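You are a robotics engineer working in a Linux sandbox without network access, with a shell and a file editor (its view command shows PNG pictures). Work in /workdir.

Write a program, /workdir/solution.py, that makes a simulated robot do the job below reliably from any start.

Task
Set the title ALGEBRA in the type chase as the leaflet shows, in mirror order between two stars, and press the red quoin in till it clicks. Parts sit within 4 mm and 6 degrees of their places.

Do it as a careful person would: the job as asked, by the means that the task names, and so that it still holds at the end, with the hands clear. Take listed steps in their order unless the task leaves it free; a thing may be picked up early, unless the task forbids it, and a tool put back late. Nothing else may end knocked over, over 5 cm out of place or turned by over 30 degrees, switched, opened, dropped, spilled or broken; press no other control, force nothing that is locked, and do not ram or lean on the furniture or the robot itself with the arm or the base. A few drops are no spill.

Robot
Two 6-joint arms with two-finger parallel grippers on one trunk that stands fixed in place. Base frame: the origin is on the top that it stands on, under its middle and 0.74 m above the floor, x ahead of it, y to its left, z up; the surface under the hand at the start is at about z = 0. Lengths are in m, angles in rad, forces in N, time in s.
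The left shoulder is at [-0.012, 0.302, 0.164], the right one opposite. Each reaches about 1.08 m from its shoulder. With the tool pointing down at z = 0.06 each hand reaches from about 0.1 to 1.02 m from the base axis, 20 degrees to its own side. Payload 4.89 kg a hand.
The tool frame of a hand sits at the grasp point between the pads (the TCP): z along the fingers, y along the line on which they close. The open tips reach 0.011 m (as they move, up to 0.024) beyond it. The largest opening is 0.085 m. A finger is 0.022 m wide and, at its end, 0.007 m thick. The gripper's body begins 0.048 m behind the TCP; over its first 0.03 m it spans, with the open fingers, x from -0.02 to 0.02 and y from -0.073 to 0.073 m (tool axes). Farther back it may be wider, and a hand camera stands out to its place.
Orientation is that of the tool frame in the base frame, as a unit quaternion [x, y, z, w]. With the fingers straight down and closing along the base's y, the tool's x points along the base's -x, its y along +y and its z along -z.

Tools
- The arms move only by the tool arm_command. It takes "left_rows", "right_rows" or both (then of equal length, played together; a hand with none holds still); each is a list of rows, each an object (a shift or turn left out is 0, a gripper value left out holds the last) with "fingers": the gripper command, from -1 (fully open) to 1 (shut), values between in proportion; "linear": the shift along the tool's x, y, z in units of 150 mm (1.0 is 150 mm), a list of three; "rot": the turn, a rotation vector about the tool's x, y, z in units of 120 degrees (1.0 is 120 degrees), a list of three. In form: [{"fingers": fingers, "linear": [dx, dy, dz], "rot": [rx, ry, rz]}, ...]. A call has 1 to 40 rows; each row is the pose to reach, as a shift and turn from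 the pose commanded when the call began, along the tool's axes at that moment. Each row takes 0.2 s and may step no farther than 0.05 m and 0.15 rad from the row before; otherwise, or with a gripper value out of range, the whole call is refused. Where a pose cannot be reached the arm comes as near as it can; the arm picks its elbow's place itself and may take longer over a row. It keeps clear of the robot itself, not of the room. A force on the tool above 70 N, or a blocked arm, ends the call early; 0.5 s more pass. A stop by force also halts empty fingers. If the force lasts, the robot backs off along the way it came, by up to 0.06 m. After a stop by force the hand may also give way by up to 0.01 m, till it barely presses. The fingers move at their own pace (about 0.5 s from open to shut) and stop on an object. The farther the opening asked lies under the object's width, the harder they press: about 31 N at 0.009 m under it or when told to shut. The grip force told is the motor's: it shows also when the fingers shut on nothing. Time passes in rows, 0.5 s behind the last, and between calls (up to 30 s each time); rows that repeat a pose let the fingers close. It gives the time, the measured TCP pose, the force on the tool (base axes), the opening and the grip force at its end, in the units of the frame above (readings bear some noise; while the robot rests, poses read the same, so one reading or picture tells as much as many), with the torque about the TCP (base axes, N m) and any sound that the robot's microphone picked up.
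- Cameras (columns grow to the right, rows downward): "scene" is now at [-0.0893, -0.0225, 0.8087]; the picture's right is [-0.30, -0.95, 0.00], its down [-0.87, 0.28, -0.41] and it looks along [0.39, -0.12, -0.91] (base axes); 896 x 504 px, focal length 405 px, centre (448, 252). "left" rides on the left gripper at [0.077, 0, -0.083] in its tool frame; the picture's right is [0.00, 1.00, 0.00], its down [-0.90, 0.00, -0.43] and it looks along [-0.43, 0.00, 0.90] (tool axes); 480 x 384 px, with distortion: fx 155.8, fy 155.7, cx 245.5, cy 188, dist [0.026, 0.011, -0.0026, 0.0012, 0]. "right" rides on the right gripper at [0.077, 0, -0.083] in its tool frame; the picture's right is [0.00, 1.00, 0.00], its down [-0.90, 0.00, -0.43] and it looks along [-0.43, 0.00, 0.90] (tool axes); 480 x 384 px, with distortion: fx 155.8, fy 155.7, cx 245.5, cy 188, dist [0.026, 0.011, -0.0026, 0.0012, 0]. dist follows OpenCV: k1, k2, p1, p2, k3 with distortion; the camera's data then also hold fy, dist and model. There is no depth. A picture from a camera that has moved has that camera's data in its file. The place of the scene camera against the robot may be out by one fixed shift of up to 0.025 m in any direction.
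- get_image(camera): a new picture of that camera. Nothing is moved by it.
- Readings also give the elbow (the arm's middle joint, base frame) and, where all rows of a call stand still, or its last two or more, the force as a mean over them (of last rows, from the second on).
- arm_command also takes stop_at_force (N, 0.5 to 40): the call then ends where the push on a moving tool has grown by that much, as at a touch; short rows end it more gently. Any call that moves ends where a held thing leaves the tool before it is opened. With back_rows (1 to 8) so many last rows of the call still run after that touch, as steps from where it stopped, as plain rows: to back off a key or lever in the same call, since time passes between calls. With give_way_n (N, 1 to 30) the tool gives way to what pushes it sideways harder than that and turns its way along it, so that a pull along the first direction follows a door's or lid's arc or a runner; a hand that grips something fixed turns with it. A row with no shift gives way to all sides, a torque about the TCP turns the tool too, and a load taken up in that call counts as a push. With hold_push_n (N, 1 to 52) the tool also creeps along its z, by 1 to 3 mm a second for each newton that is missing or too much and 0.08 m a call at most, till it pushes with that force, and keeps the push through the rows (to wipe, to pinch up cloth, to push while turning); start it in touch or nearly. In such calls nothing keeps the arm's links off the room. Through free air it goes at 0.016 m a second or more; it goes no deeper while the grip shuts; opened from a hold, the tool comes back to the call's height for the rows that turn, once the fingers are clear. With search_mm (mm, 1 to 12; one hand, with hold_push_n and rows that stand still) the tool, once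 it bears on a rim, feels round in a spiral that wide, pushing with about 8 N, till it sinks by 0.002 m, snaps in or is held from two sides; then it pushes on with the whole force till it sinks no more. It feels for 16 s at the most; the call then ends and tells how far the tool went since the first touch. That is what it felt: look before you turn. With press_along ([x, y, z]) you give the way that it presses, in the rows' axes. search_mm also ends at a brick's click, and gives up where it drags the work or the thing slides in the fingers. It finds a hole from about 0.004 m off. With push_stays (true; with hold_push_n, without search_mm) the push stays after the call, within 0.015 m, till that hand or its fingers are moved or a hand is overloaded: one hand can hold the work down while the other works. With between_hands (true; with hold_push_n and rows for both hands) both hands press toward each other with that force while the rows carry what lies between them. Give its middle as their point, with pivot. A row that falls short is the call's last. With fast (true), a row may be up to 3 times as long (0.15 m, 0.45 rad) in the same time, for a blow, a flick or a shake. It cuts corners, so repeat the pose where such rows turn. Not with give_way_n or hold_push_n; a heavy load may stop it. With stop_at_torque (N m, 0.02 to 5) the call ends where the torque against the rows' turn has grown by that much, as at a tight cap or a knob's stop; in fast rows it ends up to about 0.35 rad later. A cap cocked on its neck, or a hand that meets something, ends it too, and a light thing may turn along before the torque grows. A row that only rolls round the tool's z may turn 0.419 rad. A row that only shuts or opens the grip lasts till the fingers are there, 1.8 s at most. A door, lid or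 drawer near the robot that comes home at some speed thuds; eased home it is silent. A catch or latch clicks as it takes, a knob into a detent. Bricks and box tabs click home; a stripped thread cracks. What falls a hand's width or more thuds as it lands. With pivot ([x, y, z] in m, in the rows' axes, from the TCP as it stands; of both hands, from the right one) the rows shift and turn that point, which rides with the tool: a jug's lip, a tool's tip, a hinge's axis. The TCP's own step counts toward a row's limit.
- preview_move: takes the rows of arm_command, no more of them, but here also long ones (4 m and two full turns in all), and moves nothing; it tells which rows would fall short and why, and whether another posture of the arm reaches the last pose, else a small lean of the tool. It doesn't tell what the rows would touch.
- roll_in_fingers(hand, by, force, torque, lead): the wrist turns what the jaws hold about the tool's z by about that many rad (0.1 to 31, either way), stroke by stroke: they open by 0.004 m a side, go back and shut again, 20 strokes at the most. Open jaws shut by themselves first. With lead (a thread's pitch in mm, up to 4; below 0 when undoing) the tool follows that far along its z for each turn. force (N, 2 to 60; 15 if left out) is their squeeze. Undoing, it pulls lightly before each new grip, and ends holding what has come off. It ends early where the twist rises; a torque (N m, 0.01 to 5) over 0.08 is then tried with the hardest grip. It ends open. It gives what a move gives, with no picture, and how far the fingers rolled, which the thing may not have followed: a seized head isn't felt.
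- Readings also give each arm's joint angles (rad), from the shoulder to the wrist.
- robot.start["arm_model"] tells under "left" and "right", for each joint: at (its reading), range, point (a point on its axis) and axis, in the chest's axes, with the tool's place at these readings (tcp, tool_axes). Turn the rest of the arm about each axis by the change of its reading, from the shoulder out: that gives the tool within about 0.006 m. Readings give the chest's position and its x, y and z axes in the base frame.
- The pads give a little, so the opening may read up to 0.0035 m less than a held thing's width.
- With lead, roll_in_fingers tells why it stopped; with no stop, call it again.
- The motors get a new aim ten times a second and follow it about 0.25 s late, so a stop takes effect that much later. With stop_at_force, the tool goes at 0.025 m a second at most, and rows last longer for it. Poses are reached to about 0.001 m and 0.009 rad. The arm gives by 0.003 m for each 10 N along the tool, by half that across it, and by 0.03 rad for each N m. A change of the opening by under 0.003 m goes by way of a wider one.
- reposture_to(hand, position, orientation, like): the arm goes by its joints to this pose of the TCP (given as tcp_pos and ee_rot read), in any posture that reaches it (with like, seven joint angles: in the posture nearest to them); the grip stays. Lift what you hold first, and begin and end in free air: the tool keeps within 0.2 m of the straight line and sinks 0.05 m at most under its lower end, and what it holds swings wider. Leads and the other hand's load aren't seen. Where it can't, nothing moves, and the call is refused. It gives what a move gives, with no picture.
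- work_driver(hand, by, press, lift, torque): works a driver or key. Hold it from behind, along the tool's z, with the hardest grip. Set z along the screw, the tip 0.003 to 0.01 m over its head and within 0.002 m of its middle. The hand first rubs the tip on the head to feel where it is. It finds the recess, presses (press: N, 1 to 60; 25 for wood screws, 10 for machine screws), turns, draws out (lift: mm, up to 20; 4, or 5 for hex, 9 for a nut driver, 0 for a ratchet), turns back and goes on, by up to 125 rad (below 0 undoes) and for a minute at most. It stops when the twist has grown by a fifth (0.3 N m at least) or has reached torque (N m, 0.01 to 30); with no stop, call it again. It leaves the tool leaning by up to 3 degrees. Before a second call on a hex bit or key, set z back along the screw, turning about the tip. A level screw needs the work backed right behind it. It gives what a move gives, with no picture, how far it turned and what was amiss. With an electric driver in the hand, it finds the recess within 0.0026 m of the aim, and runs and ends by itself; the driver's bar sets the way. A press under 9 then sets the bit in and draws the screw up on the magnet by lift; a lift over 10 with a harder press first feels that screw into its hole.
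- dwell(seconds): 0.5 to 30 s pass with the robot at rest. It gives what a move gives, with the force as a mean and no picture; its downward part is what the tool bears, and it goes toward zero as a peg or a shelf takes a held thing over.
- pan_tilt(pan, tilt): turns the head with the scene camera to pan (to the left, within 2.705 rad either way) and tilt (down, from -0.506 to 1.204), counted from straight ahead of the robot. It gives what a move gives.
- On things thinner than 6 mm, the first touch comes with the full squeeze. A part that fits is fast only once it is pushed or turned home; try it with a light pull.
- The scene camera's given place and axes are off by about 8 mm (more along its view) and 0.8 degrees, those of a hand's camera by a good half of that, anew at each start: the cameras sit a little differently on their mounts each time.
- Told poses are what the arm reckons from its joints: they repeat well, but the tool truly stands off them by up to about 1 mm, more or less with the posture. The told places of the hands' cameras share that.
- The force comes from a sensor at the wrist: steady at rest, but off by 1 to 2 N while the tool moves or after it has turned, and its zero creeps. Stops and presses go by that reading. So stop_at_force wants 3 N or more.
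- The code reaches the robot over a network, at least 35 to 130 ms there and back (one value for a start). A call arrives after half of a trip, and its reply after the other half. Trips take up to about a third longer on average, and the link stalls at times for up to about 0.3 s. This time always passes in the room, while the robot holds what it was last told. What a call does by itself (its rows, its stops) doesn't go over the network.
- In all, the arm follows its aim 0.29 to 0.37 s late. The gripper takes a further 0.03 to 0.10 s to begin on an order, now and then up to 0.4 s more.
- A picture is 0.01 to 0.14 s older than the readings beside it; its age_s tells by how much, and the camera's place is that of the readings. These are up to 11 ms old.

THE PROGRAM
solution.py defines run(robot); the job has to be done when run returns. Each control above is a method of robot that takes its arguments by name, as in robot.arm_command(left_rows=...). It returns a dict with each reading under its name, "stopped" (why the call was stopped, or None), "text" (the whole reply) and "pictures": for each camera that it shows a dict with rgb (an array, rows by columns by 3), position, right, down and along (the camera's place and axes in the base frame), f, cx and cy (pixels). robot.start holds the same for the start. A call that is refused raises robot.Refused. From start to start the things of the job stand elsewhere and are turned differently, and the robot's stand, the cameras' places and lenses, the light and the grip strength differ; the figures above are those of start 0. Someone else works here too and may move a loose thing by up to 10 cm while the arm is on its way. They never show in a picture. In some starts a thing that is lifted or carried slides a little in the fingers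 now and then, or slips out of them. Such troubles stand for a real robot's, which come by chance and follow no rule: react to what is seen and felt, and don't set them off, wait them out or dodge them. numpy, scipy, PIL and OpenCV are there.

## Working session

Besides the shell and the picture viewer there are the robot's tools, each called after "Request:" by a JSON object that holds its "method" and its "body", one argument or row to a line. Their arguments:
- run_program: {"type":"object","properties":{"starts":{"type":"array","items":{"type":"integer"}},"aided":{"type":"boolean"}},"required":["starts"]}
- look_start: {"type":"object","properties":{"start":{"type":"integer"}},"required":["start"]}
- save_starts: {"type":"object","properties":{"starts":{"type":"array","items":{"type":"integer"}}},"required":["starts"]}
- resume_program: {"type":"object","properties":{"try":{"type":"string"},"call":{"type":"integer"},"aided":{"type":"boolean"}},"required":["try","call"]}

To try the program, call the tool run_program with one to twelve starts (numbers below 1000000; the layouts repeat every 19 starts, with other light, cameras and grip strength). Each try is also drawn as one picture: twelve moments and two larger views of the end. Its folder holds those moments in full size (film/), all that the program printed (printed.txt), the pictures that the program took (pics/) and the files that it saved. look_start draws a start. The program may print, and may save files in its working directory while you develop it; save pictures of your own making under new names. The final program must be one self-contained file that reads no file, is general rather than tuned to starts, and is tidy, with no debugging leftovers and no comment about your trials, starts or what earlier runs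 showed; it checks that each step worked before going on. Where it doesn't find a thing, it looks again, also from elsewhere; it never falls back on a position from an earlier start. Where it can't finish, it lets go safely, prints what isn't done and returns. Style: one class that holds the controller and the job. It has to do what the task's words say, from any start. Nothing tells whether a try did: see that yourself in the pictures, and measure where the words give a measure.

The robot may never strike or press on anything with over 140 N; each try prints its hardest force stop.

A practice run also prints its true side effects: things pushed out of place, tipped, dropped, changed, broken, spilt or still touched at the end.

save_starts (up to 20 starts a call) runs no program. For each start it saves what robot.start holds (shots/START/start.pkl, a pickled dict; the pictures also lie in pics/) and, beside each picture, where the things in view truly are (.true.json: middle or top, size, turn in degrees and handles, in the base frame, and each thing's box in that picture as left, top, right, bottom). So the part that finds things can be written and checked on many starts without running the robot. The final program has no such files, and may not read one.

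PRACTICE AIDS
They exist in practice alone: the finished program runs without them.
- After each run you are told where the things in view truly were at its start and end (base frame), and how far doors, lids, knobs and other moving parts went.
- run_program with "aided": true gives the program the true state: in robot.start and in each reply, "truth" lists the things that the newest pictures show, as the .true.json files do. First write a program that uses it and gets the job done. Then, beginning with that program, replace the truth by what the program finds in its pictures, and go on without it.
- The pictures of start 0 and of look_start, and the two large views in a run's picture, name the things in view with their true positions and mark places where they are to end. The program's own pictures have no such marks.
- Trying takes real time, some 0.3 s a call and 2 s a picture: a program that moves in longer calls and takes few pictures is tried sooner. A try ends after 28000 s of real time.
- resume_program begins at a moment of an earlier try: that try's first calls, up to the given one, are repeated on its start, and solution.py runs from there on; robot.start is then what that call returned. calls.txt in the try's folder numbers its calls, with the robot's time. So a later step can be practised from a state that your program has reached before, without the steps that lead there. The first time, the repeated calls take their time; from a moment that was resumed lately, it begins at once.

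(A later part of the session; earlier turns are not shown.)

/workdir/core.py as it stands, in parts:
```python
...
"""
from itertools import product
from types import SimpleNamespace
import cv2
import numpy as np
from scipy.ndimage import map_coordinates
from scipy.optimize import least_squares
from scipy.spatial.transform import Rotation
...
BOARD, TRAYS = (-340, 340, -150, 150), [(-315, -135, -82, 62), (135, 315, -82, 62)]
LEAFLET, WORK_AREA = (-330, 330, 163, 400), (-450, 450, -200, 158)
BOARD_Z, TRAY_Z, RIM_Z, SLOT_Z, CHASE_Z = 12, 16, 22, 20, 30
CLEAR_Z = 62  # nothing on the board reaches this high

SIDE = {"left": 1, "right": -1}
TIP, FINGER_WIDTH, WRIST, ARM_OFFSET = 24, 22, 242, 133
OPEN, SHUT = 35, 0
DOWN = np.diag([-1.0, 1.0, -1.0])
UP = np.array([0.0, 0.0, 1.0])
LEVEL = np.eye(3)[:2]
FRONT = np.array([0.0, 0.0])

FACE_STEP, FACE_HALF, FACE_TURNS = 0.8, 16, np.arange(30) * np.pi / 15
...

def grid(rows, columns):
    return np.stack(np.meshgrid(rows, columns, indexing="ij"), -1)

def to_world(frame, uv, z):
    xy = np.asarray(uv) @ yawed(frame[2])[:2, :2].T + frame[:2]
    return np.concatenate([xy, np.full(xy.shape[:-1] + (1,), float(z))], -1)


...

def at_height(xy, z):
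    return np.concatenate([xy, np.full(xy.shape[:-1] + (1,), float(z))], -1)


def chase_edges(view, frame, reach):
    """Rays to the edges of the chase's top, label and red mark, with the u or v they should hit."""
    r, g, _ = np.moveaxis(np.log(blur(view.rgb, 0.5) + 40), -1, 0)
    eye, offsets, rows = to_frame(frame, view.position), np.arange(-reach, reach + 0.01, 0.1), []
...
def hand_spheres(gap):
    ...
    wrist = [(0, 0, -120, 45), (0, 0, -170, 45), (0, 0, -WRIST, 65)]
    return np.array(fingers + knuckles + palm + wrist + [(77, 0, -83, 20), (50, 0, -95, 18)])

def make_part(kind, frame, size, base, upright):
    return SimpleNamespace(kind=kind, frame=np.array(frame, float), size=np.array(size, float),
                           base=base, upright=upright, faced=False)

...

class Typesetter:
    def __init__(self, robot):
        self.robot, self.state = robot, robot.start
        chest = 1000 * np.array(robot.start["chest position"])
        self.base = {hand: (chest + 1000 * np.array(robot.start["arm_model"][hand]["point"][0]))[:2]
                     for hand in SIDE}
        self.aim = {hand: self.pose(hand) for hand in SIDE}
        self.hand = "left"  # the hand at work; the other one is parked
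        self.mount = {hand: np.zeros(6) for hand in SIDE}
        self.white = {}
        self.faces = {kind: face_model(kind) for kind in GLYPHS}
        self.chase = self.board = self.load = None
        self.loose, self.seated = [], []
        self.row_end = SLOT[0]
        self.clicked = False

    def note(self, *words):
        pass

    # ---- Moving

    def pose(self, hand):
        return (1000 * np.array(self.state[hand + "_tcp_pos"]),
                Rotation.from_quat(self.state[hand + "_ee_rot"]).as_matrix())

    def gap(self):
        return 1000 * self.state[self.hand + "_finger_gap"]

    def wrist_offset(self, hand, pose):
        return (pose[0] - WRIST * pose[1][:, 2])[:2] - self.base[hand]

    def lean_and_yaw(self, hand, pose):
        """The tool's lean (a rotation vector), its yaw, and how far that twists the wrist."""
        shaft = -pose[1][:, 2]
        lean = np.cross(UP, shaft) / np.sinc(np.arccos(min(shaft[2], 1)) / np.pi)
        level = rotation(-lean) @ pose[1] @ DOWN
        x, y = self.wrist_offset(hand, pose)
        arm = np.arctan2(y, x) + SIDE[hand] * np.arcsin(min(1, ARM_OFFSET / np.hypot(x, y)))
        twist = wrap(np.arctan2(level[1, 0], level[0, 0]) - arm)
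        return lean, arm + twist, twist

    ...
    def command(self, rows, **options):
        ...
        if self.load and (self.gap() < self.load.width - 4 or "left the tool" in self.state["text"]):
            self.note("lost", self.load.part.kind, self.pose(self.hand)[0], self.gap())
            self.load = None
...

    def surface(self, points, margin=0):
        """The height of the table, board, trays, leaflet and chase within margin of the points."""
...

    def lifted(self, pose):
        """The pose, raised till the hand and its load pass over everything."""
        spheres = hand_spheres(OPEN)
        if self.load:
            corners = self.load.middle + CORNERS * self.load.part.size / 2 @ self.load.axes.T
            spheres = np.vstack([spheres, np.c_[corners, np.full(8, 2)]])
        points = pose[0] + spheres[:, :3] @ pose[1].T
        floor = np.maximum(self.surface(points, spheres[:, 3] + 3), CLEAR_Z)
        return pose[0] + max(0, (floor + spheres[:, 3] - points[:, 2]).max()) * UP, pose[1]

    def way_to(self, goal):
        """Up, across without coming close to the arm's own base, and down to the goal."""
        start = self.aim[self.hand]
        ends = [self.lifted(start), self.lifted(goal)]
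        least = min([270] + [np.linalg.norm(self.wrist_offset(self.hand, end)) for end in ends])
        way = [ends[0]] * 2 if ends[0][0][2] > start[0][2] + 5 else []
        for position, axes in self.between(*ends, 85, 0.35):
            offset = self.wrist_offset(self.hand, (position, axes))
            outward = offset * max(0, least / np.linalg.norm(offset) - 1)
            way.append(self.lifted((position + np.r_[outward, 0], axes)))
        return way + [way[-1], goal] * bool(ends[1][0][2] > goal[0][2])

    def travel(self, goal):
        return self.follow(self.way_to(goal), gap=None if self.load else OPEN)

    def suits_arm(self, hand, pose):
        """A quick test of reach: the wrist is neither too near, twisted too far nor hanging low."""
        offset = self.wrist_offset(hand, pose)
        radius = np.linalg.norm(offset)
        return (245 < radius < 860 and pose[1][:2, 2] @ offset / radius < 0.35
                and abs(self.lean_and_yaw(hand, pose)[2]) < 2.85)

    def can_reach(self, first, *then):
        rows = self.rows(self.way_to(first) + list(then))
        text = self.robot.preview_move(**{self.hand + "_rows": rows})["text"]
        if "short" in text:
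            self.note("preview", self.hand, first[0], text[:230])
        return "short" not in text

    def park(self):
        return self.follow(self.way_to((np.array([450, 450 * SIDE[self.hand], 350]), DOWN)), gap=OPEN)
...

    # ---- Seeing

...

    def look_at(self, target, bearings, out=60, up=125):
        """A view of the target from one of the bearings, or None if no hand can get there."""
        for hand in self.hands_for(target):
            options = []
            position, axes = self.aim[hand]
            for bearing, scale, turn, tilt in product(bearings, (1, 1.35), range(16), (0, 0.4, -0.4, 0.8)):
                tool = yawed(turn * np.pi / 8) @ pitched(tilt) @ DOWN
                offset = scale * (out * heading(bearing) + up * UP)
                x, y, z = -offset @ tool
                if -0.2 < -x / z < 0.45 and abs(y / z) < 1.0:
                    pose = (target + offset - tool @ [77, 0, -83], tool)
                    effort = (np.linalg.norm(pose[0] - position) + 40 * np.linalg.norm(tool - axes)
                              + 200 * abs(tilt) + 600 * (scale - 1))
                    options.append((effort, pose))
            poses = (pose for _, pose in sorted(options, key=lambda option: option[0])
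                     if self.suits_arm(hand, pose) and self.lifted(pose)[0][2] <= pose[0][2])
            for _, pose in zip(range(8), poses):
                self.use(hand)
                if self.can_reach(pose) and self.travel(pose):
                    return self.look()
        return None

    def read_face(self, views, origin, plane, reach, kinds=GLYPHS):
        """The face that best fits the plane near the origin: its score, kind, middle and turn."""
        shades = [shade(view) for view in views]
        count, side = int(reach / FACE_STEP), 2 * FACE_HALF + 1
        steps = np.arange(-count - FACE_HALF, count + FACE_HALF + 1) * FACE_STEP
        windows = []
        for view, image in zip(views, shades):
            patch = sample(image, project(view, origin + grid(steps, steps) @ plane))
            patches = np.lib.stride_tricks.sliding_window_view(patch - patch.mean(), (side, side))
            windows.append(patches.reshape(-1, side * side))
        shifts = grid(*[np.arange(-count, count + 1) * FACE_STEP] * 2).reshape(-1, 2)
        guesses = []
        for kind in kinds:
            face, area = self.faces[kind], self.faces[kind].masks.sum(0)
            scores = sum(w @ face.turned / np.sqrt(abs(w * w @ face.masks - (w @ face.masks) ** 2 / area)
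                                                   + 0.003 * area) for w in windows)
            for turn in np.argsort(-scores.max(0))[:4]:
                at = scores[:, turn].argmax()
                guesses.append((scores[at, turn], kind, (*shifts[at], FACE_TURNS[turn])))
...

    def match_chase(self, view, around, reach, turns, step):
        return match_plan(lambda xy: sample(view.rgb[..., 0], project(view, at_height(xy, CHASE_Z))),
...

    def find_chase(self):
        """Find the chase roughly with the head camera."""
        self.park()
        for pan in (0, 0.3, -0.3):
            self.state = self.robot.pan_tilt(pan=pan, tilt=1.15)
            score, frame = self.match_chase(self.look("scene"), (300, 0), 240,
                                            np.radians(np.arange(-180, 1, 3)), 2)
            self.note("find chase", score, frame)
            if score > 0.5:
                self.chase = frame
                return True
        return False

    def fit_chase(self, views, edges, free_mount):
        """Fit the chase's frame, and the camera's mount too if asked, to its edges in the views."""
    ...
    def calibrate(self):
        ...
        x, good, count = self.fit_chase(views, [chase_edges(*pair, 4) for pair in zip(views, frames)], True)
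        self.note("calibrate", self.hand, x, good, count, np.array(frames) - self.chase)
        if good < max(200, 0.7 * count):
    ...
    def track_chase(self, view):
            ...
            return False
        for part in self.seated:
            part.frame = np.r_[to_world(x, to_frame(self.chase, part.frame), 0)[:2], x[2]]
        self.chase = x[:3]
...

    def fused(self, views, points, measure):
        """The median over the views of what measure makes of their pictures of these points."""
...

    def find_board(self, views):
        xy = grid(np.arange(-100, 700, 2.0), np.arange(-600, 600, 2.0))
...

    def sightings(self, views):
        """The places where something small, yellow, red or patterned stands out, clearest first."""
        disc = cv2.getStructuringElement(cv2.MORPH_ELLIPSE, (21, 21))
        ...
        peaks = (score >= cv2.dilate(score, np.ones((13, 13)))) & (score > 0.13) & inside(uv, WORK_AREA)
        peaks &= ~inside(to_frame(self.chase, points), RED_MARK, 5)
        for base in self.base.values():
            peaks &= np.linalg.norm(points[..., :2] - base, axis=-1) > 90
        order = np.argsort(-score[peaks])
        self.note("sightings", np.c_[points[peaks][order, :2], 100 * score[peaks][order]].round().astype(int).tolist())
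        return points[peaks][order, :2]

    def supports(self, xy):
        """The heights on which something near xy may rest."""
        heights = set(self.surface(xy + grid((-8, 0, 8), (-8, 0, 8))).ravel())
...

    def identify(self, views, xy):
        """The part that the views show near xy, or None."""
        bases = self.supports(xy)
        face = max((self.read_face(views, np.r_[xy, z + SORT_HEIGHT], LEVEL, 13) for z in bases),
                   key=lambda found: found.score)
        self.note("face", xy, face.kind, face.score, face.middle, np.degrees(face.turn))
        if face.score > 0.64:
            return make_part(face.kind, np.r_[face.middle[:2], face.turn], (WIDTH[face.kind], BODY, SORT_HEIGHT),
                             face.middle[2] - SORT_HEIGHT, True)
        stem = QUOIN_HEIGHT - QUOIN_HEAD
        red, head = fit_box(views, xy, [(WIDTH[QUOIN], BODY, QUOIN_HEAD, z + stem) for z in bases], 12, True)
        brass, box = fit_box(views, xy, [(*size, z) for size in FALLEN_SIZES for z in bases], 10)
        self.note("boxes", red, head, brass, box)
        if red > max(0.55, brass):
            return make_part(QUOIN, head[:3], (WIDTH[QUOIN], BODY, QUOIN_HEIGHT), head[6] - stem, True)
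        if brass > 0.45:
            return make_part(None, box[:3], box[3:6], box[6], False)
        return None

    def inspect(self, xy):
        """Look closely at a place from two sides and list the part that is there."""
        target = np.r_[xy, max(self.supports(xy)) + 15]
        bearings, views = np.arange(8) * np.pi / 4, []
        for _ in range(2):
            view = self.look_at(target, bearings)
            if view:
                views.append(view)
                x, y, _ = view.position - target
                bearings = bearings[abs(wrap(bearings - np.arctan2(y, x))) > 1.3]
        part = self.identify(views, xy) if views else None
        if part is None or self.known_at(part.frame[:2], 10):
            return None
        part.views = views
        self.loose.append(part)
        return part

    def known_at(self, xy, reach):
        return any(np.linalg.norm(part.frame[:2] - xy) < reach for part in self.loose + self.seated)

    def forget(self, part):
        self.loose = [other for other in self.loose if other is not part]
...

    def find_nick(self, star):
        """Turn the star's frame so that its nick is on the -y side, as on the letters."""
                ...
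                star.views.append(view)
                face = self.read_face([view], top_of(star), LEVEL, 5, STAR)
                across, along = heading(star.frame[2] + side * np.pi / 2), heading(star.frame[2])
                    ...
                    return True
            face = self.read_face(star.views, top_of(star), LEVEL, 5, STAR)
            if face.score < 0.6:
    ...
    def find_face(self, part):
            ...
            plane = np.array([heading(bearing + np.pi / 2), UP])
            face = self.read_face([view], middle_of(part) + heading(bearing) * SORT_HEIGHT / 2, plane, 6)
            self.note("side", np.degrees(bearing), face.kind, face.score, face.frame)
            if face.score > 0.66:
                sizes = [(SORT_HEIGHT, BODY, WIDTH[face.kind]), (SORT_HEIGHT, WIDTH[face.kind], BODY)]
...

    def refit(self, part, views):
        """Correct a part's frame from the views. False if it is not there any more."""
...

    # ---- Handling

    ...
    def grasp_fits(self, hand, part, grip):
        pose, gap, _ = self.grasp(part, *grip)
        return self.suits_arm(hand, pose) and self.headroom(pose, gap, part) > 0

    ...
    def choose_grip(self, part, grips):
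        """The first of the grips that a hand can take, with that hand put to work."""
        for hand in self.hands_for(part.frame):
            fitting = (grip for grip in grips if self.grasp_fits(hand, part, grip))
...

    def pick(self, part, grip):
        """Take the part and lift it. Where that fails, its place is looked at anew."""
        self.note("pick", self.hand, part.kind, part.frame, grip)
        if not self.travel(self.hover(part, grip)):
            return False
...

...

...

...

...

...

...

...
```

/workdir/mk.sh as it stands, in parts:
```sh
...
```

View /workdir/v/a.png

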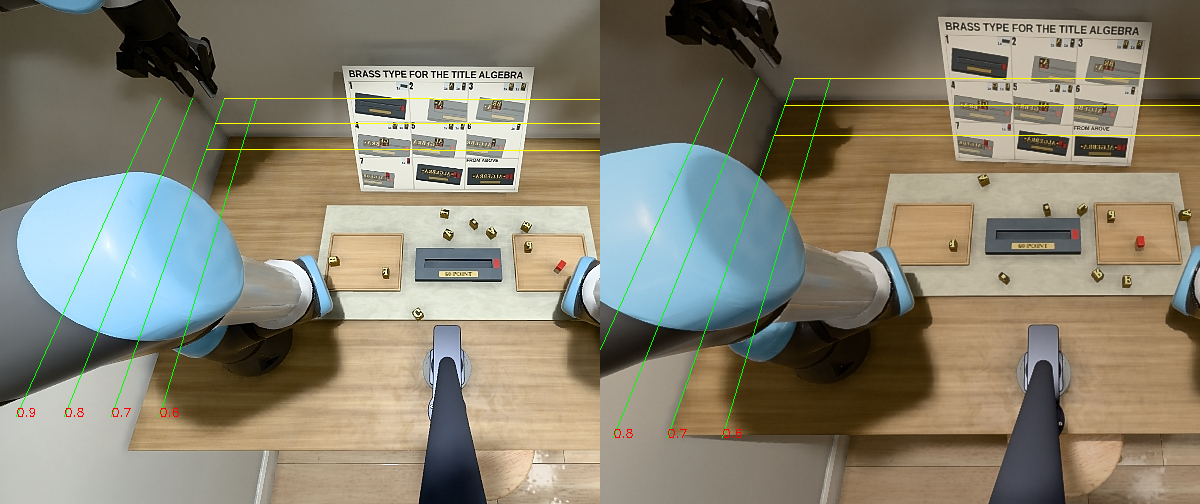

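```bash
cd /workdir; python - <<'E'
import pickle,numpy as np,json,glob
f=sorted(glob.glob(f'runs/012_start2/pics/*scene.png'))[1]; j=json.load(open(f[:-4]+'.json'))
P=np.array(j['position']);A=np.array([j['right'],j['down'],j['along']])
def ray(u,v): return np.array([(u-j['cx'])/j['f'],(v-j['cy'])/j['f'],1])@A
for u,v,z in ((276,455,-.74),(270,500,-.74),(261,455,-.66),(129,449,0),(224,138,0),(440,138,0),(447,326,0.0),(447,400,0)):
    r=ray(u,v); print(u,v,(P+r*(z-P[2])/r[2]).round(3))
print(P)
for i in range(19):
    T={}
    for f in glob.glob(f'shots/{i}/**/*.true.json',recursive=True):
        j=json.load(open(f))
        for t in (j if isinstance(j,list) else j['things']):
            p=t.get('middle') or t.get('top')
            if p: T[(t['name'],tuple(p))]=np.array(p)*1000
    o=[];b=None;n=0
    for (nm,_),p in T.items():
        if 'chase' in nm: b=p
        if nm.startswith(('brass','star','quoin')):
            r=np.hypot(p[0]-60,abs(p[1])-420); n+=1
            if r<255 or p[0]<135: o.append(f"{nm[6] if nm[0]=='b' else nm[0]}({p[0]:.0f},{p[1]:.0f},{p[2]:.0f})r{r:.0f}")
    print(i,b[:2] if b is not None else None,n,' '.join(o))
E
```

```text
276 455 [-0.246  0.659 -0.74 ]
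270 500 [-0.39   0.652 -0.74 ]
261 455 [-0.238  0.68  -0.66 ]
129 449 [-0.159  0.642  0.   ]
224 138 [0.644 0.661 0.   ]
440 138 [0.644 0.024 0.   ]
447 326 [0.09  0.003 0.   ]
447 400 [-0.068  0.002  0.   ]
[-0.0859  0.      0.8087]
0 None 0 
1 None 0 
2 None 0 
3 None 0 
4 None 0 
5 None 0 
6 None 0 
7 None 0 
8 None 0 
9 None 0 
10 None 0 
11 None 0 
12 None 0 
13 None 0 
14 None 0 
15 None 0 
16 None 0 
17 None 0 
18 None 0 
```

```bash
cd /workdir; find shots/2 -type f | head; f=$(find shots/2 -name '*scene*.true.json' | head -1); head -c 500 $f; cat data.py | head -30
```

```text
shots/2/start.pkl
shots/2/pics/000_scene.png
shots/2/pics/000_left.json
shots/2/pics/000_left.png
shots/2/pics/000_scene.json
shots/2/pics/000_scene.true.json
shots/2/pics/000_right.true.json
shots/2/pics/000_right.png
shots/2/pics/000_left.true.json
shots/2/pics/000_right.json
{"time_s": 0.0, "things": [{"name": "star ornament", "centre": [0.346, -0.067, 0.024], "size": [0.012, 0.021, 0.023], "yaw": 127.0, "tilt": 0, "foot_top_z": [0.012, 0.035], "box": [415, 201, 424, 213]}, {"name": "brass a letter", "centre": [0.321, -0.11, 0.024], "size": [0.018, 0.021, 0.023], "yaw": 124.0, "tilt": 0, "foot_top_z": [0.012, 0.035], "box": [433, 205, 444, 218]}, {"name": "brass b letter", "centre": [0.242, 0.268, 0.028], "size": [0.016, 0.021, 0.023], "yaw": -170.0, "tilt": 0, "fooimport pickle,glob,numpy as np
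def load(s,run='008'):
    L=pickle.load(open(f'runs/{run}_start{s}/log.pkl','rb'))
    return L[:-1],L[-1]['truth']
STARTS=[2,3,4,5,6,8,9,10,11,15,16,18]
```

```bash
cd /workdir; python - <<'E'
import pickle,numpy as np,json,glob
for i in range(19):
    T={}
    for f in glob.glob(f'shots/{i}/**/*.true.json',recursive=True):
        for t in json.load(open(f))['things']: T[(t['name'],tuple(t['centre']))]=t
    o=[];b=None;n=0
    for (nm,_),t in T.items():
        p=np.array(t['centre'])*1000
        if 'chase' in nm: b=p
        if nm.startswith(('brass','star','quoin')):
            r=np.hypot(p[0]-60,abs(p[1])-420); n+=1
            if r<255 or p[0]<135 or t['tilt']>5: o.append(f"{nm[6] if nm[0]=='b' else nm[0]}({p[0]:.0f},{p[1]:.0f},{p[2]:.0f})r{r:.0f}{'L' if t['tilt']>5 else ''}")
    print(i,b[:2] if b is not None else None,n,' '.join(o))
E
```

```text
0 [287. -77.] 11 r(200,-230,24)r236 l(206,244,24)r229 q(289,-314,33)r252
1 [337.  23.] 12 r(284,-348,12)r235 l(271,361,24)r219
2 None 9 b(242,268,28)r237 g(116,65,24)r359 s(152,312,24)r142 q(227,-265,33)r228
3 [237. -27.] 12 e(130,-69,24)r358 g(260,351,12)r212 l(312,330,7)r268L a(116,200,24)r227 q(242,-245,33)r252
4 [287.  23.] 12 b(185,390,8)r129L g(195,307,24)r176
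5 [337. -27.] 12 e(282,-400,12)r223 l(447,338,7)r396L
6 [337.  23.] 11 r(370,-348,9)r318L
7 [337.  23.] 11 l(272,379,12)r216
8 [337. -77.] 12 r(406,-444,9)r347L
9 [237. -27.] 12 s(141,-184,24)r250 r(297,-364,24)r244 l(126,169,24)r260 s(134,257,24)r179 q(213,-252,33)r227
10 [287. -27.] 12 s(200,-231,24)r235 b(281,299,24)r252 g(296,351,12)r246 a(358,335,9)r310L
11 [337.  23.] 12 l(328,380,7)r271L
12 [337. -77.] 12 
13 [337.  23.] 12 b(254,326,24)r216 l(236,255,24)r241
14 [337. -77.] 12 e(253,-352,24)r205
15 [337. -27.] 12 r(396,-384,9)r338L b(277,338,8)r232L
16 [337.  23.] 11 g(379,389,10)r321L a(220,230,24)r248
17 [337.  23.] 12 
18 None 10 s(235,-275,12)r227 g(294,360,28)r242
```

```bash
cd /workdir; cp core.py core_v1.py; python - <<'E'
s=open('core.py').read()
def cut(a,b,new):
    global s
    i=s.index(a); j=s.index(b,i); s=s[:i]+new+s[j:]
def rep(a,b,n=1):
    global s
    assert s.count(a)>=1,a
    s=s.replace(a,b) if n==0 else s.replace(a,b,n)

rep('''LEAFLET, WORK_AREA = (-330, 330, 163, 400), (-450, 450, -200, 158)
''','''LEAFLET, WORK_AREA = (-330, 330, 163, 400), (-450, 450, -200, 158)
ROOM = (-685, 750, -600, 385)  # the arms stay within it, clear of the walls
''')
rep('''TIP, FINGER_WIDTH, WRIST, ARM_OFFSET = 24, 22, 242, 133
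''','''SHOULDER_Z, UPPER_ARM, FOREARM, WRIST_LINK, ARM_OFFSET = 164, 425, 392, 100, 134
TIP, FINGER_WIDTH, WRIST = 24, 22, 242  # WRIST is how far the wrist lies behind the TCP
CAMERA = np.array([77.0, 0.0, -83.0])
''')
rep('''LEVEL = np.eye(3)[:2]
FRONT = np.array([0.0, 0.0])
''','')
rep('''def to_world(frame, uv, z):
    xy = np.asarray(uv) @ yawed(frame[2])[:2, :2].T + frame[:2]
    return np.concatenate([xy, np.full(xy.shape[:-1] + (1,), float(z))], -1)
''','''def at_height(xy, z):
    return np.concatenate([xy, np.full(xy.shape[:-1] + (1,), float(z))], -1)


def to_world(frame, uv, z):
    return at_height(np.asarray(uv) @ yawed(frame[2])[:2, :2].T + frame[:2], z)
''')
rep('''def at_height(xy, z):
    return np.concatenate([xy, np.full(xy.shape[:-1] + (1,), float(z))], -1)


def chase_edges''','def chase_edges')
rep('[(77, 0, -83, 20), (50, 0, -95, 18)]','[(*CAMERA, 20), (50, 0, -95, 18)]')
rep("base=base, upright=upright, faced=False)","base=base, upright=upright, faced=False, views=[])")

cut('class Typesetter:','    def surface(','''class Typesetter:
    def __init__(self, robot):
        self.robot, self.state = robot, robot.start
        chest = 1000 * np.array(robot.start["chest position"])
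        self.base = {hand: (chest + 1000 * np.array(robot.start["arm_model"][hand]["point"][0]))[:2]
                     for hand in SIDE}
        self.hand = "left"  # the hand at work; the other one is parked
        self.mount = {hand: np.zeros(6) for hand in SIDE}
        self.white = {}
        self.faces = {kind: face_model(kind) for kind in GLYPHS}
        self.chase = self.board = self.load = None
        self.loose, self.seated, self.blanks = [], [], []
        self.setbacks = 0  # since the line last grew; each one varies the next attempt
        self.clicked = False

    def note(self, *words):
        pass

    # ---- The arms and the room

    def pose(self, hand=None):
        hand = hand or self.hand
        return (1000 * np.array(self.state[hand + "_tcp_pos"]),
                Rotation.from_quat(self.state[hand + "_ee_rot"]).as_matrix())

    def gap(self):
        return 1000 * self.state[self.hand + "_finger_gap"]

    def arm_plane(self, hand, wrist):
        """The bearing of the plane in which the arm bends, and the wrist's reach along it."""
        x, y = wrist[:2] - self.base[hand]
        reach = np.sqrt(max(x * x + y * y - ARM_OFFSET ** 2, 1))
        return np.arctan2(y, x) + SIDE[hand] * np.arctan2(ARM_OFFSET, reach), reach

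    def posture(self, hand, pose):
        """The wrist's position, and the pitch, tilt and roll of its three joints."""
        wrist = pose[0] - WRIST * pose[1][:, 2]
        turn = yawed(-self.arm_plane(hand, wrist)[0]) @ pose[1] @ DOWN
        return np.r_[wrist, Rotation.from_matrix(turn).as_euler("YXZ")]

    def pose_of(self, hand, posture):
        turn = Rotation.from_euler("YXZ", posture[3:]).as_matrix()
        axes = yawed(self.arm_plane(hand, posture)[0]) @ turn @ DOWN
        return posture[:3] + WRIST * axes[:, 2], axes

    def arm_spheres(self, hand, posture):
        """The middles and radii of spheres round the elbow, forearm and first wrist joint."""
        bearing, reach = self.arm_plane(hand, posture)
        joint = np.array([reach, 0, posture[2] - SHOULDER_Z]) - WRIST_LINK * pitched(posture[3])[:, 0]
        span = np.linalg.norm(joint)
        opening = np.arccos(np.clip((UPPER_ARM ** 2 + span ** 2 - FOREARM ** 2) / (2 * UPPER_ARM * span), -1, 1))
        elbow = pitched(-opening) @ joint * UPPER_ARM / span
        inward = np.array([0, -SIDE[hand] * ARM_OFFSET, 0])
        points = np.array([elbow, elbow + inward, (elbow + 2 * joint) / 3, joint, joint + inward])
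        return points @ yawed(bearing).T + np.r_[self.base[hand], SHOULDER_Z], np.array([70, 70, 45, 62, 58])

    def elbow_is_free(self, hand, posture, margin=0):
        points, radii = self.arm_spheres(hand, posture)
        return self.board is None or inside(to_frame(self.board, points[:2]), ROOM, -radii[:2] - margin).all()

    def suits_arm(self, hand, pose):
        """Whether the arm can take this pose well within its joints' ranges and clear of the room."""
        posture = self.posture(hand, pose)
        other = self.base["right" if hand == "left" else "left"]
        if not (190 < self.arm_plane(hand, posture)[1] < 820 and abs(posture[5]) < 2.9
                and min(np.linalg.norm(point[:2] - other) for point in (pose[0], posture)) > 270):
            return False
        points, radii = self.arm_spheres(hand, posture)
        return (self.elbow_is_free(hand, posture, 10)
                and inside(to_frame(self.board, np.vstack([points[2:], posture[:3]])), ROOM, -62).all()
                and (points[:, 2] - radii > np.maximum(self.surface(points, radii), CLEAR_Z)).all())

''')
cut('    def lifted(','    # ---- Seeing','''    def lifted(self, pose):
        """The pose, raised till the arm, the hand and its load pass over everything."""
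        spheres = hand_spheres(OPEN)
        if self.load:
            corners = self.load.middle + CORNERS * self.load.part.size / 2 @ self.load.axes.T
            spheres = np.vstack([spheres, np.c_[corners, np.full(8, 2)]])
        points, radii = self.arm_spheres(self.hand, self.posture(self.hand, pose))
        points, radii = np.vstack([points, pose[0] + spheres[:, :3] @ pose[1].T]), np.r_[radii, spheres[:, 3]]
        floor = np.maximum(self.surface(points, radii + 3), CLEAR_Z)
        return pose[0] + max(0, (floor + radii - points[:, 2]).max()) * UP, pose[1]

    # ---- Moving

    def between(self, start, end, step, turn):
        """Poses after start up to end; the hand turns the way round that the wrist can follow."""
        a, b = (self.posture(self.hand, pose) for pose in (start, end))
        count = 1 + int(np.linalg.norm((b - a)[3:]))
        while True:
            poses = [self.pose_of(self.hand, posture) for posture in np.linspace(a, b, count + 1)]
            excess = max(max(np.linalg.norm(p[0] - q[0]) / step, np.linalg.norm(p[1] - q[1]) / 1.41 / turn)
                         for p, q in zip(poses, poses[1:]))
            if excess <= 1:
                return poses[1:]
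            count = int(count * excess) + 1

    def way_to(self, goal):
        """Up, across without folding the arm too far, and down to the goal."""
        start = self.pose()
        ends = [self.lifted(start), self.lifted(goal)]
        least = min([235] + [self.arm_plane(self.hand, self.posture(self.hand, end))[1] - 1 for end in ends])
        way = [ends[0]] * 2 if ends[0][0][2] > start[0][2] + 5 else []
        for pose in self.between(*ends, 85, 0.36)[:-1]:
            posture = self.posture(self.hand, self.lifted(pose))
            for _ in range(15):
                bearing, reach = self.arm_plane(self.hand, posture)
                if reach > least and self.elbow_is_free(self.hand, posture):
                    break
                posture[:3] += 10 * heading(bearing)
            way.append(self.lifted(self.pose_of(self.hand, posture)))
        return way + [ends[1]] + [ends[1], goal] * bool(ends[1][0][2] > goal[0][2])

    @staticmethod
    def rows(start, poses):
        """Rows that lead from start through as many of the poses as one call can take."""
        rows = []
        for position, axes in poses[:40]:
            turn = Rotation.from_matrix(start[1].T @ axes).as_rotvec()
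            if np.linalg.norm(turn) > 2.75:
                break
            rows.append({"linear": list((position - start[0]) @ start[1] / 150),
                         "rot": list(turn / np.radians(120))})
        return rows

    def command(self, rows, **options):
        """Play the rows. False if the hand was stopped or fell short."""
        self.state = self.robot.arm_command(**{self.hand + "_rows": rows}, **options)
        text = self.state["text"]
        if self.load and self.load.part.kind == QUOIN and "snap" in text:
            self.clicked = True
        if self.load and (self.gap() < self.load.width / 2 or "left the tool" in text):
            self.note("LOST", self.load.part.kind, self.pose()[0], self.gap())
            self.load = None
        if not options and (self.state["stopped"] or "out of reach" in text):
            self.note("STOPPED", (self.state["stopped"] or text)[:150])
        return not self.state["stopped"] and "out of reach" not in text

    def follow(self, way, gap=None, step=48, **options):
        """Move through the poses. False if the hand was stopped or fell short."""
        poses = [self.pose()]
        for goal in way:
            poses += self.between(poses[-1], goal, step, 0.13)
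        poses += poses[-1:] * 2
        while len(poses) > 1:
            rows = self.rows(poses[0], poses[1:])
            if gap is not None:
                rows[0]["fingers"] = 1 - 2 * gap / 85
            if not self.command(rows, **options):
                return False
            poses = poses[len(rows):]
        return True

    def set_fingers(self, gap):
        self.command([{"fingers": 1 - 2 * gap / 85}])

    def rise(self, by):
        position, axes = self.pose()
        return self.follow([(position + by * UP, axes)], step=20)

    def lower(self, pose, force):
        """Move gently towards the pose till something is touched. True if nothing was."""
        return self.follow([pose], step=5, stop_at_force=force)

    def travel(self, goal):
        return self.follow(self.way_to(goal), gap=None if self.load else OPEN)

    def can_reach(self, first, *then):
        rows = self.rows(self.pose(), self.way_to(first) + list(then))
        text = self.robot.preview_move(**{self.hand + "_rows": rows})["text"]
        if "short" in text:
            self.note("preview", self.hand, self.posture(self.hand, first), text[:130])
        return "short" not in text

    def park(self):
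        goal = (np.array([450, 450 * SIDE[self.hand], 350]), DOWN)
        return self.travel(goal) or (self.rise(60) and self.travel(goal))

    def use(self, hand):
        if hand != self.hand:
            self.park()
            self.hand = hand

    def hands_for(self, y):
        """Both hands, the better one for work this far to the left first."""
        return sorted(SIDE, key=lambda hand: -SIDE[hand] * y - 100 * (hand == self.hand))

''')
cut('    def look_at(','    def match_chase(','''    def look_at(self, target, bearings, out=60, up=125):
        """A view of the target from one of the bearings, or None if no hand can get there."""
        leans = [np.zeros(3)] + [lean * heading(k * np.pi / 4) for lean in (0.35, 0.7) for k in range(8)]
        tools = [(rotation(lean) @ yawed(k * np.pi / 8) @ DOWN, np.linalg.norm(lean))
                 for lean in leans for k in range(16)]
        options = []
        for bearing, (tool, lean) in product(bearings, tools):
            offset = out * heading(bearing) + up * UP
            x, y, z = -offset @ tool
            if -0.25 * z < -x < 0.45 * z and abs(y) < 0.9 * z:
                options += [((target + scale * offset - tool @ CAMERA, tool), 200 * lean + 900 * scale)
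                            for scale in (1, 1.25, 1.55)]
        for hand in self.hands_for(target[1]):
            position, axes = self.pose(hand)
            options.sort(key=lambda o: o[1] + np.linalg.norm(o[0][0] - position) / 2
                         + 30 * np.linalg.norm(o[0][1] - axes))
            poses = (pose for pose, _ in options if self.hand_is_high(pose) and self.suits_arm(hand, pose))
            for pose in islice(poses, 10):
                self.use(hand)
                if self.can_reach(pose) and self.travel(pose):
                    return self.look()
        return None

    def hand_is_high(self, pose):
        """Whether the open hand is clear of the leaflet and of any part, known or not."""
        tips = pose[0][2] + TIP * pose[1][2, 2] - abs(pose[1][2, :2]) @ (FINGER_WIDTH / 2, OPEN / 2 + 7)
        return tips > CLEAR_Z and self.headroom(pose, OPEN) > 10

    def read_face(self, views, origin, plane, reach, kinds=GLYPHS, period=None):
        """The face that best fits the plane near the origin: its score, kind, middle and turn.

        With a period, only turns near its multiples are tried.
        """
        shades = [shade(view) for view in views]
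        counts, side = (np.ones(2) * reach / FACE_STEP).astype(int), 2 * FACE_HALF + 1
        patch = grid(*[np.arange(-count - FACE_HALF, count + FACE_HALF + 1) * FACE_STEP for count in counts])
        shifts = patch[FACE_HALF:-FACE_HALF, FACE_HALF:-FACE_HALF].reshape(-1, 2)
        windows = []
        for view, image in zip(views, shades):
            values = sample(image, project(view, origin + patch @ plane)).astype(np.float32)
            windows.append(sliding_window_view(values - values.mean(), (side, side)).reshape(-1, side * side))
        turns = np.flatnonzero(abs(wrap(FACE_TURNS, period or 0.1)) < 0.22)
        guesses = []
        for kind in kinds:
            face, area = self.faces[kind], self.faces[kind].masks.sum(0)
            scores = sum(w @ face.turned / np.sqrt(abs(w * w @ face.masks - (w @ face.masks) ** 2 / area)
                                                   + 0.003 * area) for w in windows)
            for turn in turns[np.argsort(-scores.max(0)[turns])[:4]]:
                at = scores[:, turn].argmax()
                guesses.append((scores[at, turn], kind, (*shifts[at], FACE_TURNS[turn])))

        def fit(kind, guess):
            face, play = self.faces[kind], np.array([1.5, 1.5, 0.2])

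            def errors(frame):
                points = origin + to_world(frame, face.xy, 0)[:, :2] @ plane
                return np.concatenate([
                    without_shading(sample(image, project(view, points)), face.basis, 0.07) - face.fine
                    for view, image in zip(views, shades)])

            result = least_squares(errors, guess, bounds=(guess - play, guess + play), x_scale=play,
                                   ftol=1e-3, max_nfev=12)
            score = 1 + result.fun @ np.tile(face.fine, len(views)) / len(views)
            return SimpleNamespace(score=score, kind=kind, frame=result.x, turn=result.x[2],
                                   middle=origin + result.x[:2] @ plane)

        fits = [fit(kind, guess) for _, kind, guess in sorted(guesses, reverse=True)[:12]]
        best = max(fits, key=lambda found: found.score)
        if best.kind == STAR and period is None:
            fits += [fit(STAR, best.frame + [0, 0, eighth * np.pi / 4]) for eighth in (1, 2, 3)]
        return max(fits, key=lambda found: found.score)

''')
rep("from itertools import product","from itertools import islice, product")
rep("import numpy as np\n","import numpy as np\nfrom numpy.lib.stride_tricks import sliding_window_view\n")
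cut('    def find_chase(','    def fit_chase(','''    def find_chase(self):
        """Find the chase roughly with the head camera; for now the board is taken to lie round it."""
        self.park()
        for pan in (0, 0.3, -0.3):
            self.state = self.robot.pan_tilt(pan=pan, tilt=1.15)
            score, frame = self.match_chase(self.look("scene"), (300, 0), 240,
                                            np.radians(np.arange(-180, 1, 3)), 2)
            self.note("find chase", score, frame)
            if score > 0.5:
                self.chase, self.board = frame, np.r_[to_world(frame, (0, 20), 0)[:2], frame[2]]
                return True
        return False

''')
rep(''', x, good, count, np.array(frames) - self.chase)''',''', x[:3], x[6:9], good, count)''')
cut('        for part in self.seated:\n            part.frame = np.r_[to_world(x,','    def fused(','''        self.move_chase(x[:3])
        return True

    def move_chase(self, frame):
        for part in self.seated:
            part.frame = np.r_[to_world(frame, to_frame(self.chase, part.frame), 0)[:2], frame[2]]
        self.chase = frame

    def overview(self):
        """Views of the whole work area from above."""
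        shift, views = (0, 30, -30)[self.setbacks % 3], []
        for hand in self.hands_for(0):
            self.use(hand)
            for u, v in ((50, 130), (150, 0), (250, 60), (340, 120)):
                position = to_world(self.board, (-SIDE[hand] * (u + shift), v - shift), 200)
                for tilt in (0, 0.3, 0.55):
                    pose = self.lifted((position, pitched(tilt) @ DOWN))
                    if self.suits_arm(hand, pose) and self.can_reach(pose) and self.travel(pose):
                        views.append(self.look())
                        break
        return views

''')
cut('    def find_board(','    def sightings(','''    def mosaic(self, views, z, measure):
        """A picture from above of the plane at this height, as a function of x and y."""
        xy = grid(np.arange(-100, 700, 2.0), np.arange(-600, 600, 2.0))
        image = self.fused(views, at_height(xy, z), measure)
        image[image == 0] = np.median(image)
        return lambda points: sample(image, (points - xy[0, 0])[..., ::-1] / 2)

    def find_board(self, views):
        picture = self.mosaic(views, BOARD_Z, lambda rgb: rgb[..., 2] / (rgb[..., 0] + 20))
        score, frame = match_plan(picture, [(BOARD, 1)] + [(tray, 0) for tray in TRAYS], (360, 162),
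                                  self.board, 120, self.board[2] + np.radians(np.arange(-6, 6.1, 0.25)), 1.5)
        self.note("board", score, frame)
        if score > 0.5:
            self.board = frame
        return score > 0.5

    def refind_chase(self, views):
        """Follow the chase if it has been moved."""
        picture = self.mosaic(views, CHASE_Z, lambda rgb: rgb[..., 0])
        score, frame = match_plan(picture, [(CHASE, -1), (LABEL, 0)], (124, 62), self.chase, 120,
                                  self.chase[2] + np.radians(np.arange(-45, 46)), 1.5)
        self.note("refind", score, (frame - self.chase) * [1, 1, 57.3])
        if score > 0.5 and np.linalg.norm((frame - self.chase) * [1, 1, 100]) > 3:
            self.move_chase(frame)

''')
rep('''"""The places where something small, yellow, red or patterned stands out, clearest first."""''',
    '''"""Places where something small, yellow, red or patterned stands out, and how clearly."""''')
cut('''        peaks &= ~inside(to_frame(self.chase, points), RED_MARK, 5)''','    def supports(','''        peaks &= ~inside(to_frame(self.chase, points), RED_MARK, 5)
        score[inside(to_frame(self.chase, points), LABEL, 8)] = 0.13
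        for base in self.base.values():
            peaks &= np.linalg.norm(points[..., :2] - base, axis=-1) > 90
        order = np.argsort(-score[peaks])
        self.note("sightings", " ".join("%d,%d:%d" % tuple(r) for r in np.c_[points[peaks][order, :2], 100 * score[peaks][order]]))
        return list(zip(points[peaks][order, :2], score[peaks][order]))

''')
cut('    def identify(','    def find_nick(','''    def identify(self, views, xy):
        """The part that the views show near xy, or None."""
        bases = self.supports(xy)
        face = max((self.read_face(views, np.r_[xy, z + SORT_HEIGHT], level(0), 13) for z in bases),
                   key=lambda found: found.score)
        self.note("face", xy, face.kind, face.score, face.middle, np.degrees(face.turn))
        if face.score > 0.7:
            return make_part(face.kind, np.r_[face.middle[:2], face.turn], (WIDTH[face.kind], BODY, SORT_HEIGHT),
                             face.middle[2] - SORT_HEIGHT, True)
        stem = QUOIN_HEIGHT - QUOIN_HEAD
        red, head = fit_box(views, xy, [(WIDTH[QUOIN], BODY, QUOIN_HEAD, z + stem) for z in bases], 12, True)
        brass, box = fit_box(views, xy, [(*size, z) for size in FALLEN_SIZES for z in bases], 10)
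        self.note("boxes", red, head, brass, box)
        if red > max(0.55, brass):
            return make_part(QUOIN, head[:3], (WIDTH[QUOIN], BODY, QUOIN_HEIGHT), head[6] - stem, True)
        if brass > 0.45:
            return make_part(None, box[:3], box[3:6], box[6], False)
        return None

    def inspect(self, xy):
        """Look closely at a place from two sides and list the part that is there."""
        target = np.r_[xy, max(self.supports(xy)) + 15]
        bearings, views = np.arange(8) * np.pi / 4 + 0.3 * self.setbacks, []
        for _ in range(2):
            view = self.look_at(target, bearings)
            if view:
                views.append(view)
                x, y, _ = view.position - target
                bearings = bearings[abs(wrap(bearings - np.arctan2(y, x))) > 1.3]
        part = self.identify(views, xy) if views else None
        if part is None or self.known_at(part.frame[:2], 10):
            return None
        part.views = views
        self.loose.append(part)
        return part

    def known_at(self, xy, reach):
        return any(np.linalg.norm(part.frame[:2] - xy) < reach for part in self.loose + self.seated)

    def forget(self, part):
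        self.loose = [other for other in self.loose if other is not part]

    def all_found(self):
        return len(self.loose + self.seated) >= len(LINE + SPARES)

    def survey(self, views):
        """Bring the list of loose parts up to date; with each setback fainter traces are followed."""
        places = self.sightings(views)
        self.loose = [part for part in self.loose
                      if any(np.linalg.norm(xy - part.frame[:2]) < 15 for xy, _ in places)]
        misses = 0
        for xy, clarity in places:
            if clarity < 0.5 and (self.all_found() or misses >= 3 * self.setbacks):
                break
            blank = clarity < 0.5 and any(np.linalg.norm(xy - other) < 10 for other in self.blanks)
            if not blank and not self.known_at(xy, 15) and not self.inspect(xy):
                self.blanks.append(xy)
                misses += 1

''')
rep("self.read_face([view], top_of(star), LEVEL, 5, STAR)","self.read_face([view], top_of(star), level(star.frame[2]), 5, STAR, np.pi)")
rep("self.read_face(star.views, top_of(star), LEVEL, 5, STAR)","self.read_face(star.views, top_of(star), level(0), 5, STAR)")
rep('''def grid(rows''','''def level(angle):
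    """The two axes of a level plane that is turned by the angle."""
    return yawed(angle).T[:2]


def grid(rows''')
rep("SORT_HEIGHT / 2, plane, 6)","SORT_HEIGHT / 2, plane, 5,\n                                  period=np.pi / 2)")
rep("if face.score > 0.66:","if face.score > 0.68:")
cut('    def refit(','    # ---- Handling','''    def refit(self, part, views, reach=5):
        """Correct a part's frame from the views. False if it is not there any more."""
        if part.upright and part.kind != QUOIN:
            face = self.read_face(views, top_of(part), level(part.frame[2]), reach, part.kind, 2 * np.pi)
            found, frame = face.score > 0.58, np.r_[face.middle[:2], part.frame[2] + face.turn]
            score = face.score
        else:
            shape = (*part.size, part.base)
            if part.upright:
                shape = (*part.size[:2], QUOIN_HEAD, top_of(part)[2] - QUOIN_HEAD)
            score, box = fit_box(views, part.frame[:2], [shape], 4, part.kind == QUOIN)
            found, frame = score > 0.4, box[:3]
        change = np.r_[frame[:2] - part.frame[:2], wrap(frame[2] - part.frame[2], np.pi / 2)]
        self.note("refit", part.kind, score, change * [1, 1, 57.3])
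        if not found or np.linalg.norm(change[:2]) > 6 or abs(change[2]) > 0.3:
            return False
        part.frame += change
        return True

''')
rep("for hand in self.hands_for(part.frame):","for hand in self.hands_for(part.frame[1]):")
rep("return self.suits_arm(hand, pose) and self.headroom(pose, gap, part) > 0",
    "return (self.headroom(pose, gap, part) > 0 and self.suits_arm(hand, pose)\n                and self.suits_arm(hand, self.hover(part, grip)))")
cut('    def pick(','    def carrying(','''    def pick(self, part, grip):
        """Look at the part once more, take it and lift it."""
        self.note("PICK", self.hand, part.kind, part.frame, tuple(round(float(g), 2) for g in grip))
        if not self.travel(self.hover(part, grip)):
            return False
        view = self.look()
        if not self.refit(part, [view]) or not (part.upright or self.refit(part, part.views[-2:] + [view])):
            self.forget(part)
            return False
        pose, gap, width = self.grasp(part, *grip)
        if self.headroom(pose, gap, part) < -1:
            self.note("no room")
            return False
        self.forget(part)
        if self.follow([(pose[0] + 22 * UP, pose[1])], gap=gap) and self.lower(pose, 8):
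            self.set_fingers(SHUT)
            position, axes = self.pose()
            self.note("gripped", self.gap(), width, position - pose[0])
            if abs(self.gap() - width) < (1.2 if part.upright else 7):
                middle = (middle_of(part) - position) @ axes * [1, 0, 1]
                self.load = SimpleNamespace(part=part, middle=middle, width=self.gap(),
                                            axes=pose[1].T @ yawed(part.frame[2]))
                return self.rise(42) and self.load is not None
            self.set_fingers(gap)
        self.note("no grip", self.pose()[0] - pose[0], self.state["stopped"])
        self.rise(42)
        return False

''')
rep("position, axes = self.pose(self.hand)","position, axes = self.pose()",0)
rep("self.pose(self.hand)","self.pose()",0)
rep("good = (self.surface(points, 24) == points[:, 2]) & (self.skyline(points, 38) <= RIM_Z)",
    "good = (self.surface(points, 24) == points[:, 2]) & (points[:, 2] <= TRAY_Z)\n        good &= self.skyline(points, 38) <= RIM_Z")
rep("np.linalg.norm(point - self.aim[self.hand][0]))","np.linalg.norm(point - self.pose()[0]))")
rep("abs(self.lean_and_yaw(self.hand, pose)[2]))","abs(self.posture(self.hand, pose)[5]))")
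cut('    def sits_in_hand(','def run(robot):\n    Typesetter','''    def sits_in_hand(self, view):
        """Whether the load still is about where it was gripped."""
        part = self.load.part
        x, y, _ = self.pose()[1] @ self.load.axes[:, 0]
        held = make_part(part.kind, np.r_[self.load_middle()[:2], np.arctan2(y, x)], part.size, self.foot(), True)
        before = held.frame.copy()
        return self.refit(held, [view], (6, 2)) and np.linalg.norm((held.frame - before)[:2]) < 3.5

    def next_place(self, kind):
        """The u of the next part's middle when the line is packed to the left."""
        start = SLOT[0] + sum(part.size[0] for part in self.seated)
        return (start + SLOT[1]) / 2 if kind == QUOIN else start + WIDTH[kind] / 2

    def enter_slot(self, u):
        """Lower the load into the slot, feeling for it where it lands on a rim or on its neighbour."""
        across, along = iter((0.6, -0.6, 1.2, -1.2, 1.8, -1.8)), iter((1.5, 3))
        v = shift = 0
        while self.load and v is not None and shift is not None:
            self.lower(self.in_slot(u + shift, v, SLOT_Z - 2), 4)
            if not self.load:
                break
            self.note("enter", shift, v, to_frame(self.chase, self.load_middle()) - (u, 0), self.foot(),
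                      self.state[self.hand + "_ft_force"], self.state[self.hand + "_wrist_torque"])
            if self.foot() < CHASE_Z - 1.5:
                return True
            if self.foot() < SLOT_Z + SORT_HEIGHT - 3:
                v = next(across, None)
            else:
                shift = next(along, None)
            self.rise(3)
        return False

    def insert(self):
        """Set the load next in the line. True once it is seen to sit there."""
        part = self.load.part
        u = self.next_place(part.kind)
        entry = u if part.kind == QUOIN else u + 2
        if not self.travel(self.in_slot(entry, 0, SLOT_Z + SORT_HEIGHT + 8)) or not self.load:
            return False
        view = self.look()
        if not self.sits_in_hand(view) or not self.track_chase(view):
            return False
        self.follow([self.in_slot(entry, 0, SLOT_Z + SORT_HEIGHT + 5)])
        if self.enter_slot(entry):
            if part.kind == QUOIN:
                self.press_home()
            else:
                v = to_frame(self.chase, self.load_middle())[1]
                self.follow([self.in_slot(u - 0.3, v, self.foot() + 0.7)], step=1, stop_at_force=4)
                self.note("slid", self.load and to_frame(self.chase, self.load_middle()) - (u, 0), self.state[self.hand + "_ft_force"])
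        elif self.load:
            return False
        self.release()
        return self.confirm(part, u)

    def press_home(self):
        for force in (15, 25, 40):
            if self.load and not self.clicked:
                position, axes = self.pose()
                self.lower((position - 14 * UP, axes), force)
                self.note("press", force, self.clicked, self.pose()[0])

    def sits_at(self, part, u, view):
        part.frame, part.base = np.r_[to_world(self.chase, (u, 0), 0)[:2], self.chase[2]], SLOT_Z
        fits = self.refit(part, [view])
        offset = to_frame(self.chase, part.frame) - (u, 0)
        self.note("sits", part.kind, fits, offset)
        part.frame = np.r_[to_world(self.chase, (u, 0), 0)[:2], self.chase[2]]
        return fits and np.linalg.norm(offset) < 2.8

    def confirm(self, part, u):
        """Look whether the part sits in the slot at u, and if so count it as set."""
        place = to_world(self.chase, (u, 0), SLOT_Z + SORT_HEIGHT)
        for again in range(3):
            view = self.look_at(place, [self.chase[2] + again * np.pi - np.pi / 2]) if again else self.look()
            if view and self.track_chase(view) and self.sits_at(part, u, view):
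                self.seated.append(part)
                return True
        self.inspect(place[:2])
        return False

    def advance(self):
        """Take the next step towards the finished line. False if it went wrong."""
        kind = LINE[len(self.seated)]
        parts = sorted((part for part in self.loose if part.kind in (kind, None)),
                       key=lambda part: (not part.upright, part.kind is None))
        if not parts:
            return False
        part = parts[0]
        if not part.upright:
            return self.stand_up(part)
        if kind == STAR and not part.faced and not self.find_nick(part):
            return self.move_aside(part)
        # The fingers keep clear of the neighbour on the left; the camera looks along the chase.
        shift = 0 if kind == QUOIN else (FINGER_WIDTH - part.size[0]) / 2 + 1
        turns = (2, 0) if (self.next_place(kind) < 0) == (self.setbacks % 2 == 0) else (0, 2)
        grip = self.choose_grip(part, [(turn, 0, shift, spare) for spare in (7, 4) for turn in turns])
        if grip is None:
            return self.move_aside(part)
        return self.pick(part, grip) and self.insert()

    def recover(self):
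        """Put down what is held and look at everything anew."""
        self.setbacks += 1
        self.note("SETBACK", self.setbacks)
        if self.load:
            self.put_down()
        if self.load:
            self.let_go()
        if self.setbacks % 4 == 0:
            self.loose, self.blanks = [], []
        views = self.overview()
        if views:
            self.refind_chase(views)
            self.survey(views)

    def let_go(self):
        """Lower the load onto whatever lies below, and open the hand."""
        position, axes = self.pose()
        self.lower((position - self.load_middle()[2] * UP, axes), 4)
        self.release()

    def prepare(self):
        """Park both hands, calibrate their cameras, and find the chase, the board and the parts."""
        for self.hand in SIDE:
            self.rise(max(0, 350 - self.pose()[0][2]))
            self.park()
        for hand in SIDE:
            for attempt in range(3):
                if (attempt or self.chase is None) and not self.find_chase():
                    return False
                self.use(hand)
                if self.calibrate():
                    break
            else:
                return False
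        for self.setbacks in range(3):
            views = self.overview()
            if views and self.find_board(views):
                self.survey(views)
                return True
        return False

    def set_line(self):
        steps = 0
        while len(self.seated) < len(LINE) and self.setbacks < 10 and steps < 24:
            count, steps = len(self.seated), steps + 1
            if not self.advance():
                self.recover()
            if len(self.seated) > count:
                self.setbacks = steps = 0

    def run(self):
        try:
            if self.prepare():
                self.set_line()
        except self.robot.Refused as refusal:
            print("A move was refused:", refusal)
        if self.load:
            self.let_go()
        self.park()
        if len(self.seated) < len(LINE):
            print("Not done: still to be set:", " ".join(LINE[len(self.seated):]))
        elif not self.clicked:
            print("Not done: the quoin is in, but no click was heard.")
        else:
            print("Done: the line is set and the quoin has clicked.")


''')
rep('''        gap, self.load = self.load.width + 10, None
        self.set_fingers(gap)
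''','''        if self.load:
            gap, self.load = self.load.width + 10, None
            self.set_fingers(gap)
''')
open('core.py','w').write(s)
E
grep -n "aim\|lean_and\|row_end\|LEVEL\|wrist_offset" core.py
cat > dev.py <<'E'


# ---- dev hooks
import time, traceback, pickle
np.set_printoptions(suppress=True, precision=2, linewidth=220)
def strip(o): return {**o,'pictures':{c:{k:v for k,v in p.items() if k!='rgb'} for c,p in (o.get('pictures') or {}).items()}}
class Counted:
    def __init__(s, r): s.r=r; s.n=0; s.pics=0; s.start=r.start; s.Refused=r.Refused; s.truth={}; s.log=[('start',{},strip(r.start))]
    def __getattr__(s, name):
        f=getattr(s.r,name)
        def g(**k):
            s.n+=1; s.pics+=name=='get_image'; out=f(**k); s.log.append((name,k,strip(out)))
            if name=='get_image': s.truth=out.get('truth') or []
            return out
        return g
def note(self,*w):
    f=lambda x: f"{x:.2f}" if isinstance(x,(float,np.floating)) else str(x).replace('\n',' ')[:520]
    LOG.write(f"[{self.robot.n} t{self.state['t']:.0f}] "+' '.join(map(f,w))+'\n'); LOG.flush()
Typesetter.note=note
def true_near(self,part):
    T=[t for t in self.robot.truth if t['name'].startswith(('brass','star','quoin'))]
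    if not T: return ''
    t=min(T,key=lambda t:np.linalg.norm(np.array(t['centre'][:2])*1000-part.frame[:2]))
    k=t['name'][6].upper() if t['name'][0]=='b' else {'s':'*','q':'Q'}[t['name'][0]]
    d=np.array(t['centre'])*1000-middle_of(part)
    return f"true {k} off {d.round(1)} yaw {wrap(t['yaw']-np.degrees(part.frame[2]),180 if k in '*Q' else 360):.0f} tilt {t['tilt']}"
def _wrap():
    refit,identify=Typesetter.refit,Typesetter.identify
    def r(self,part,*a):
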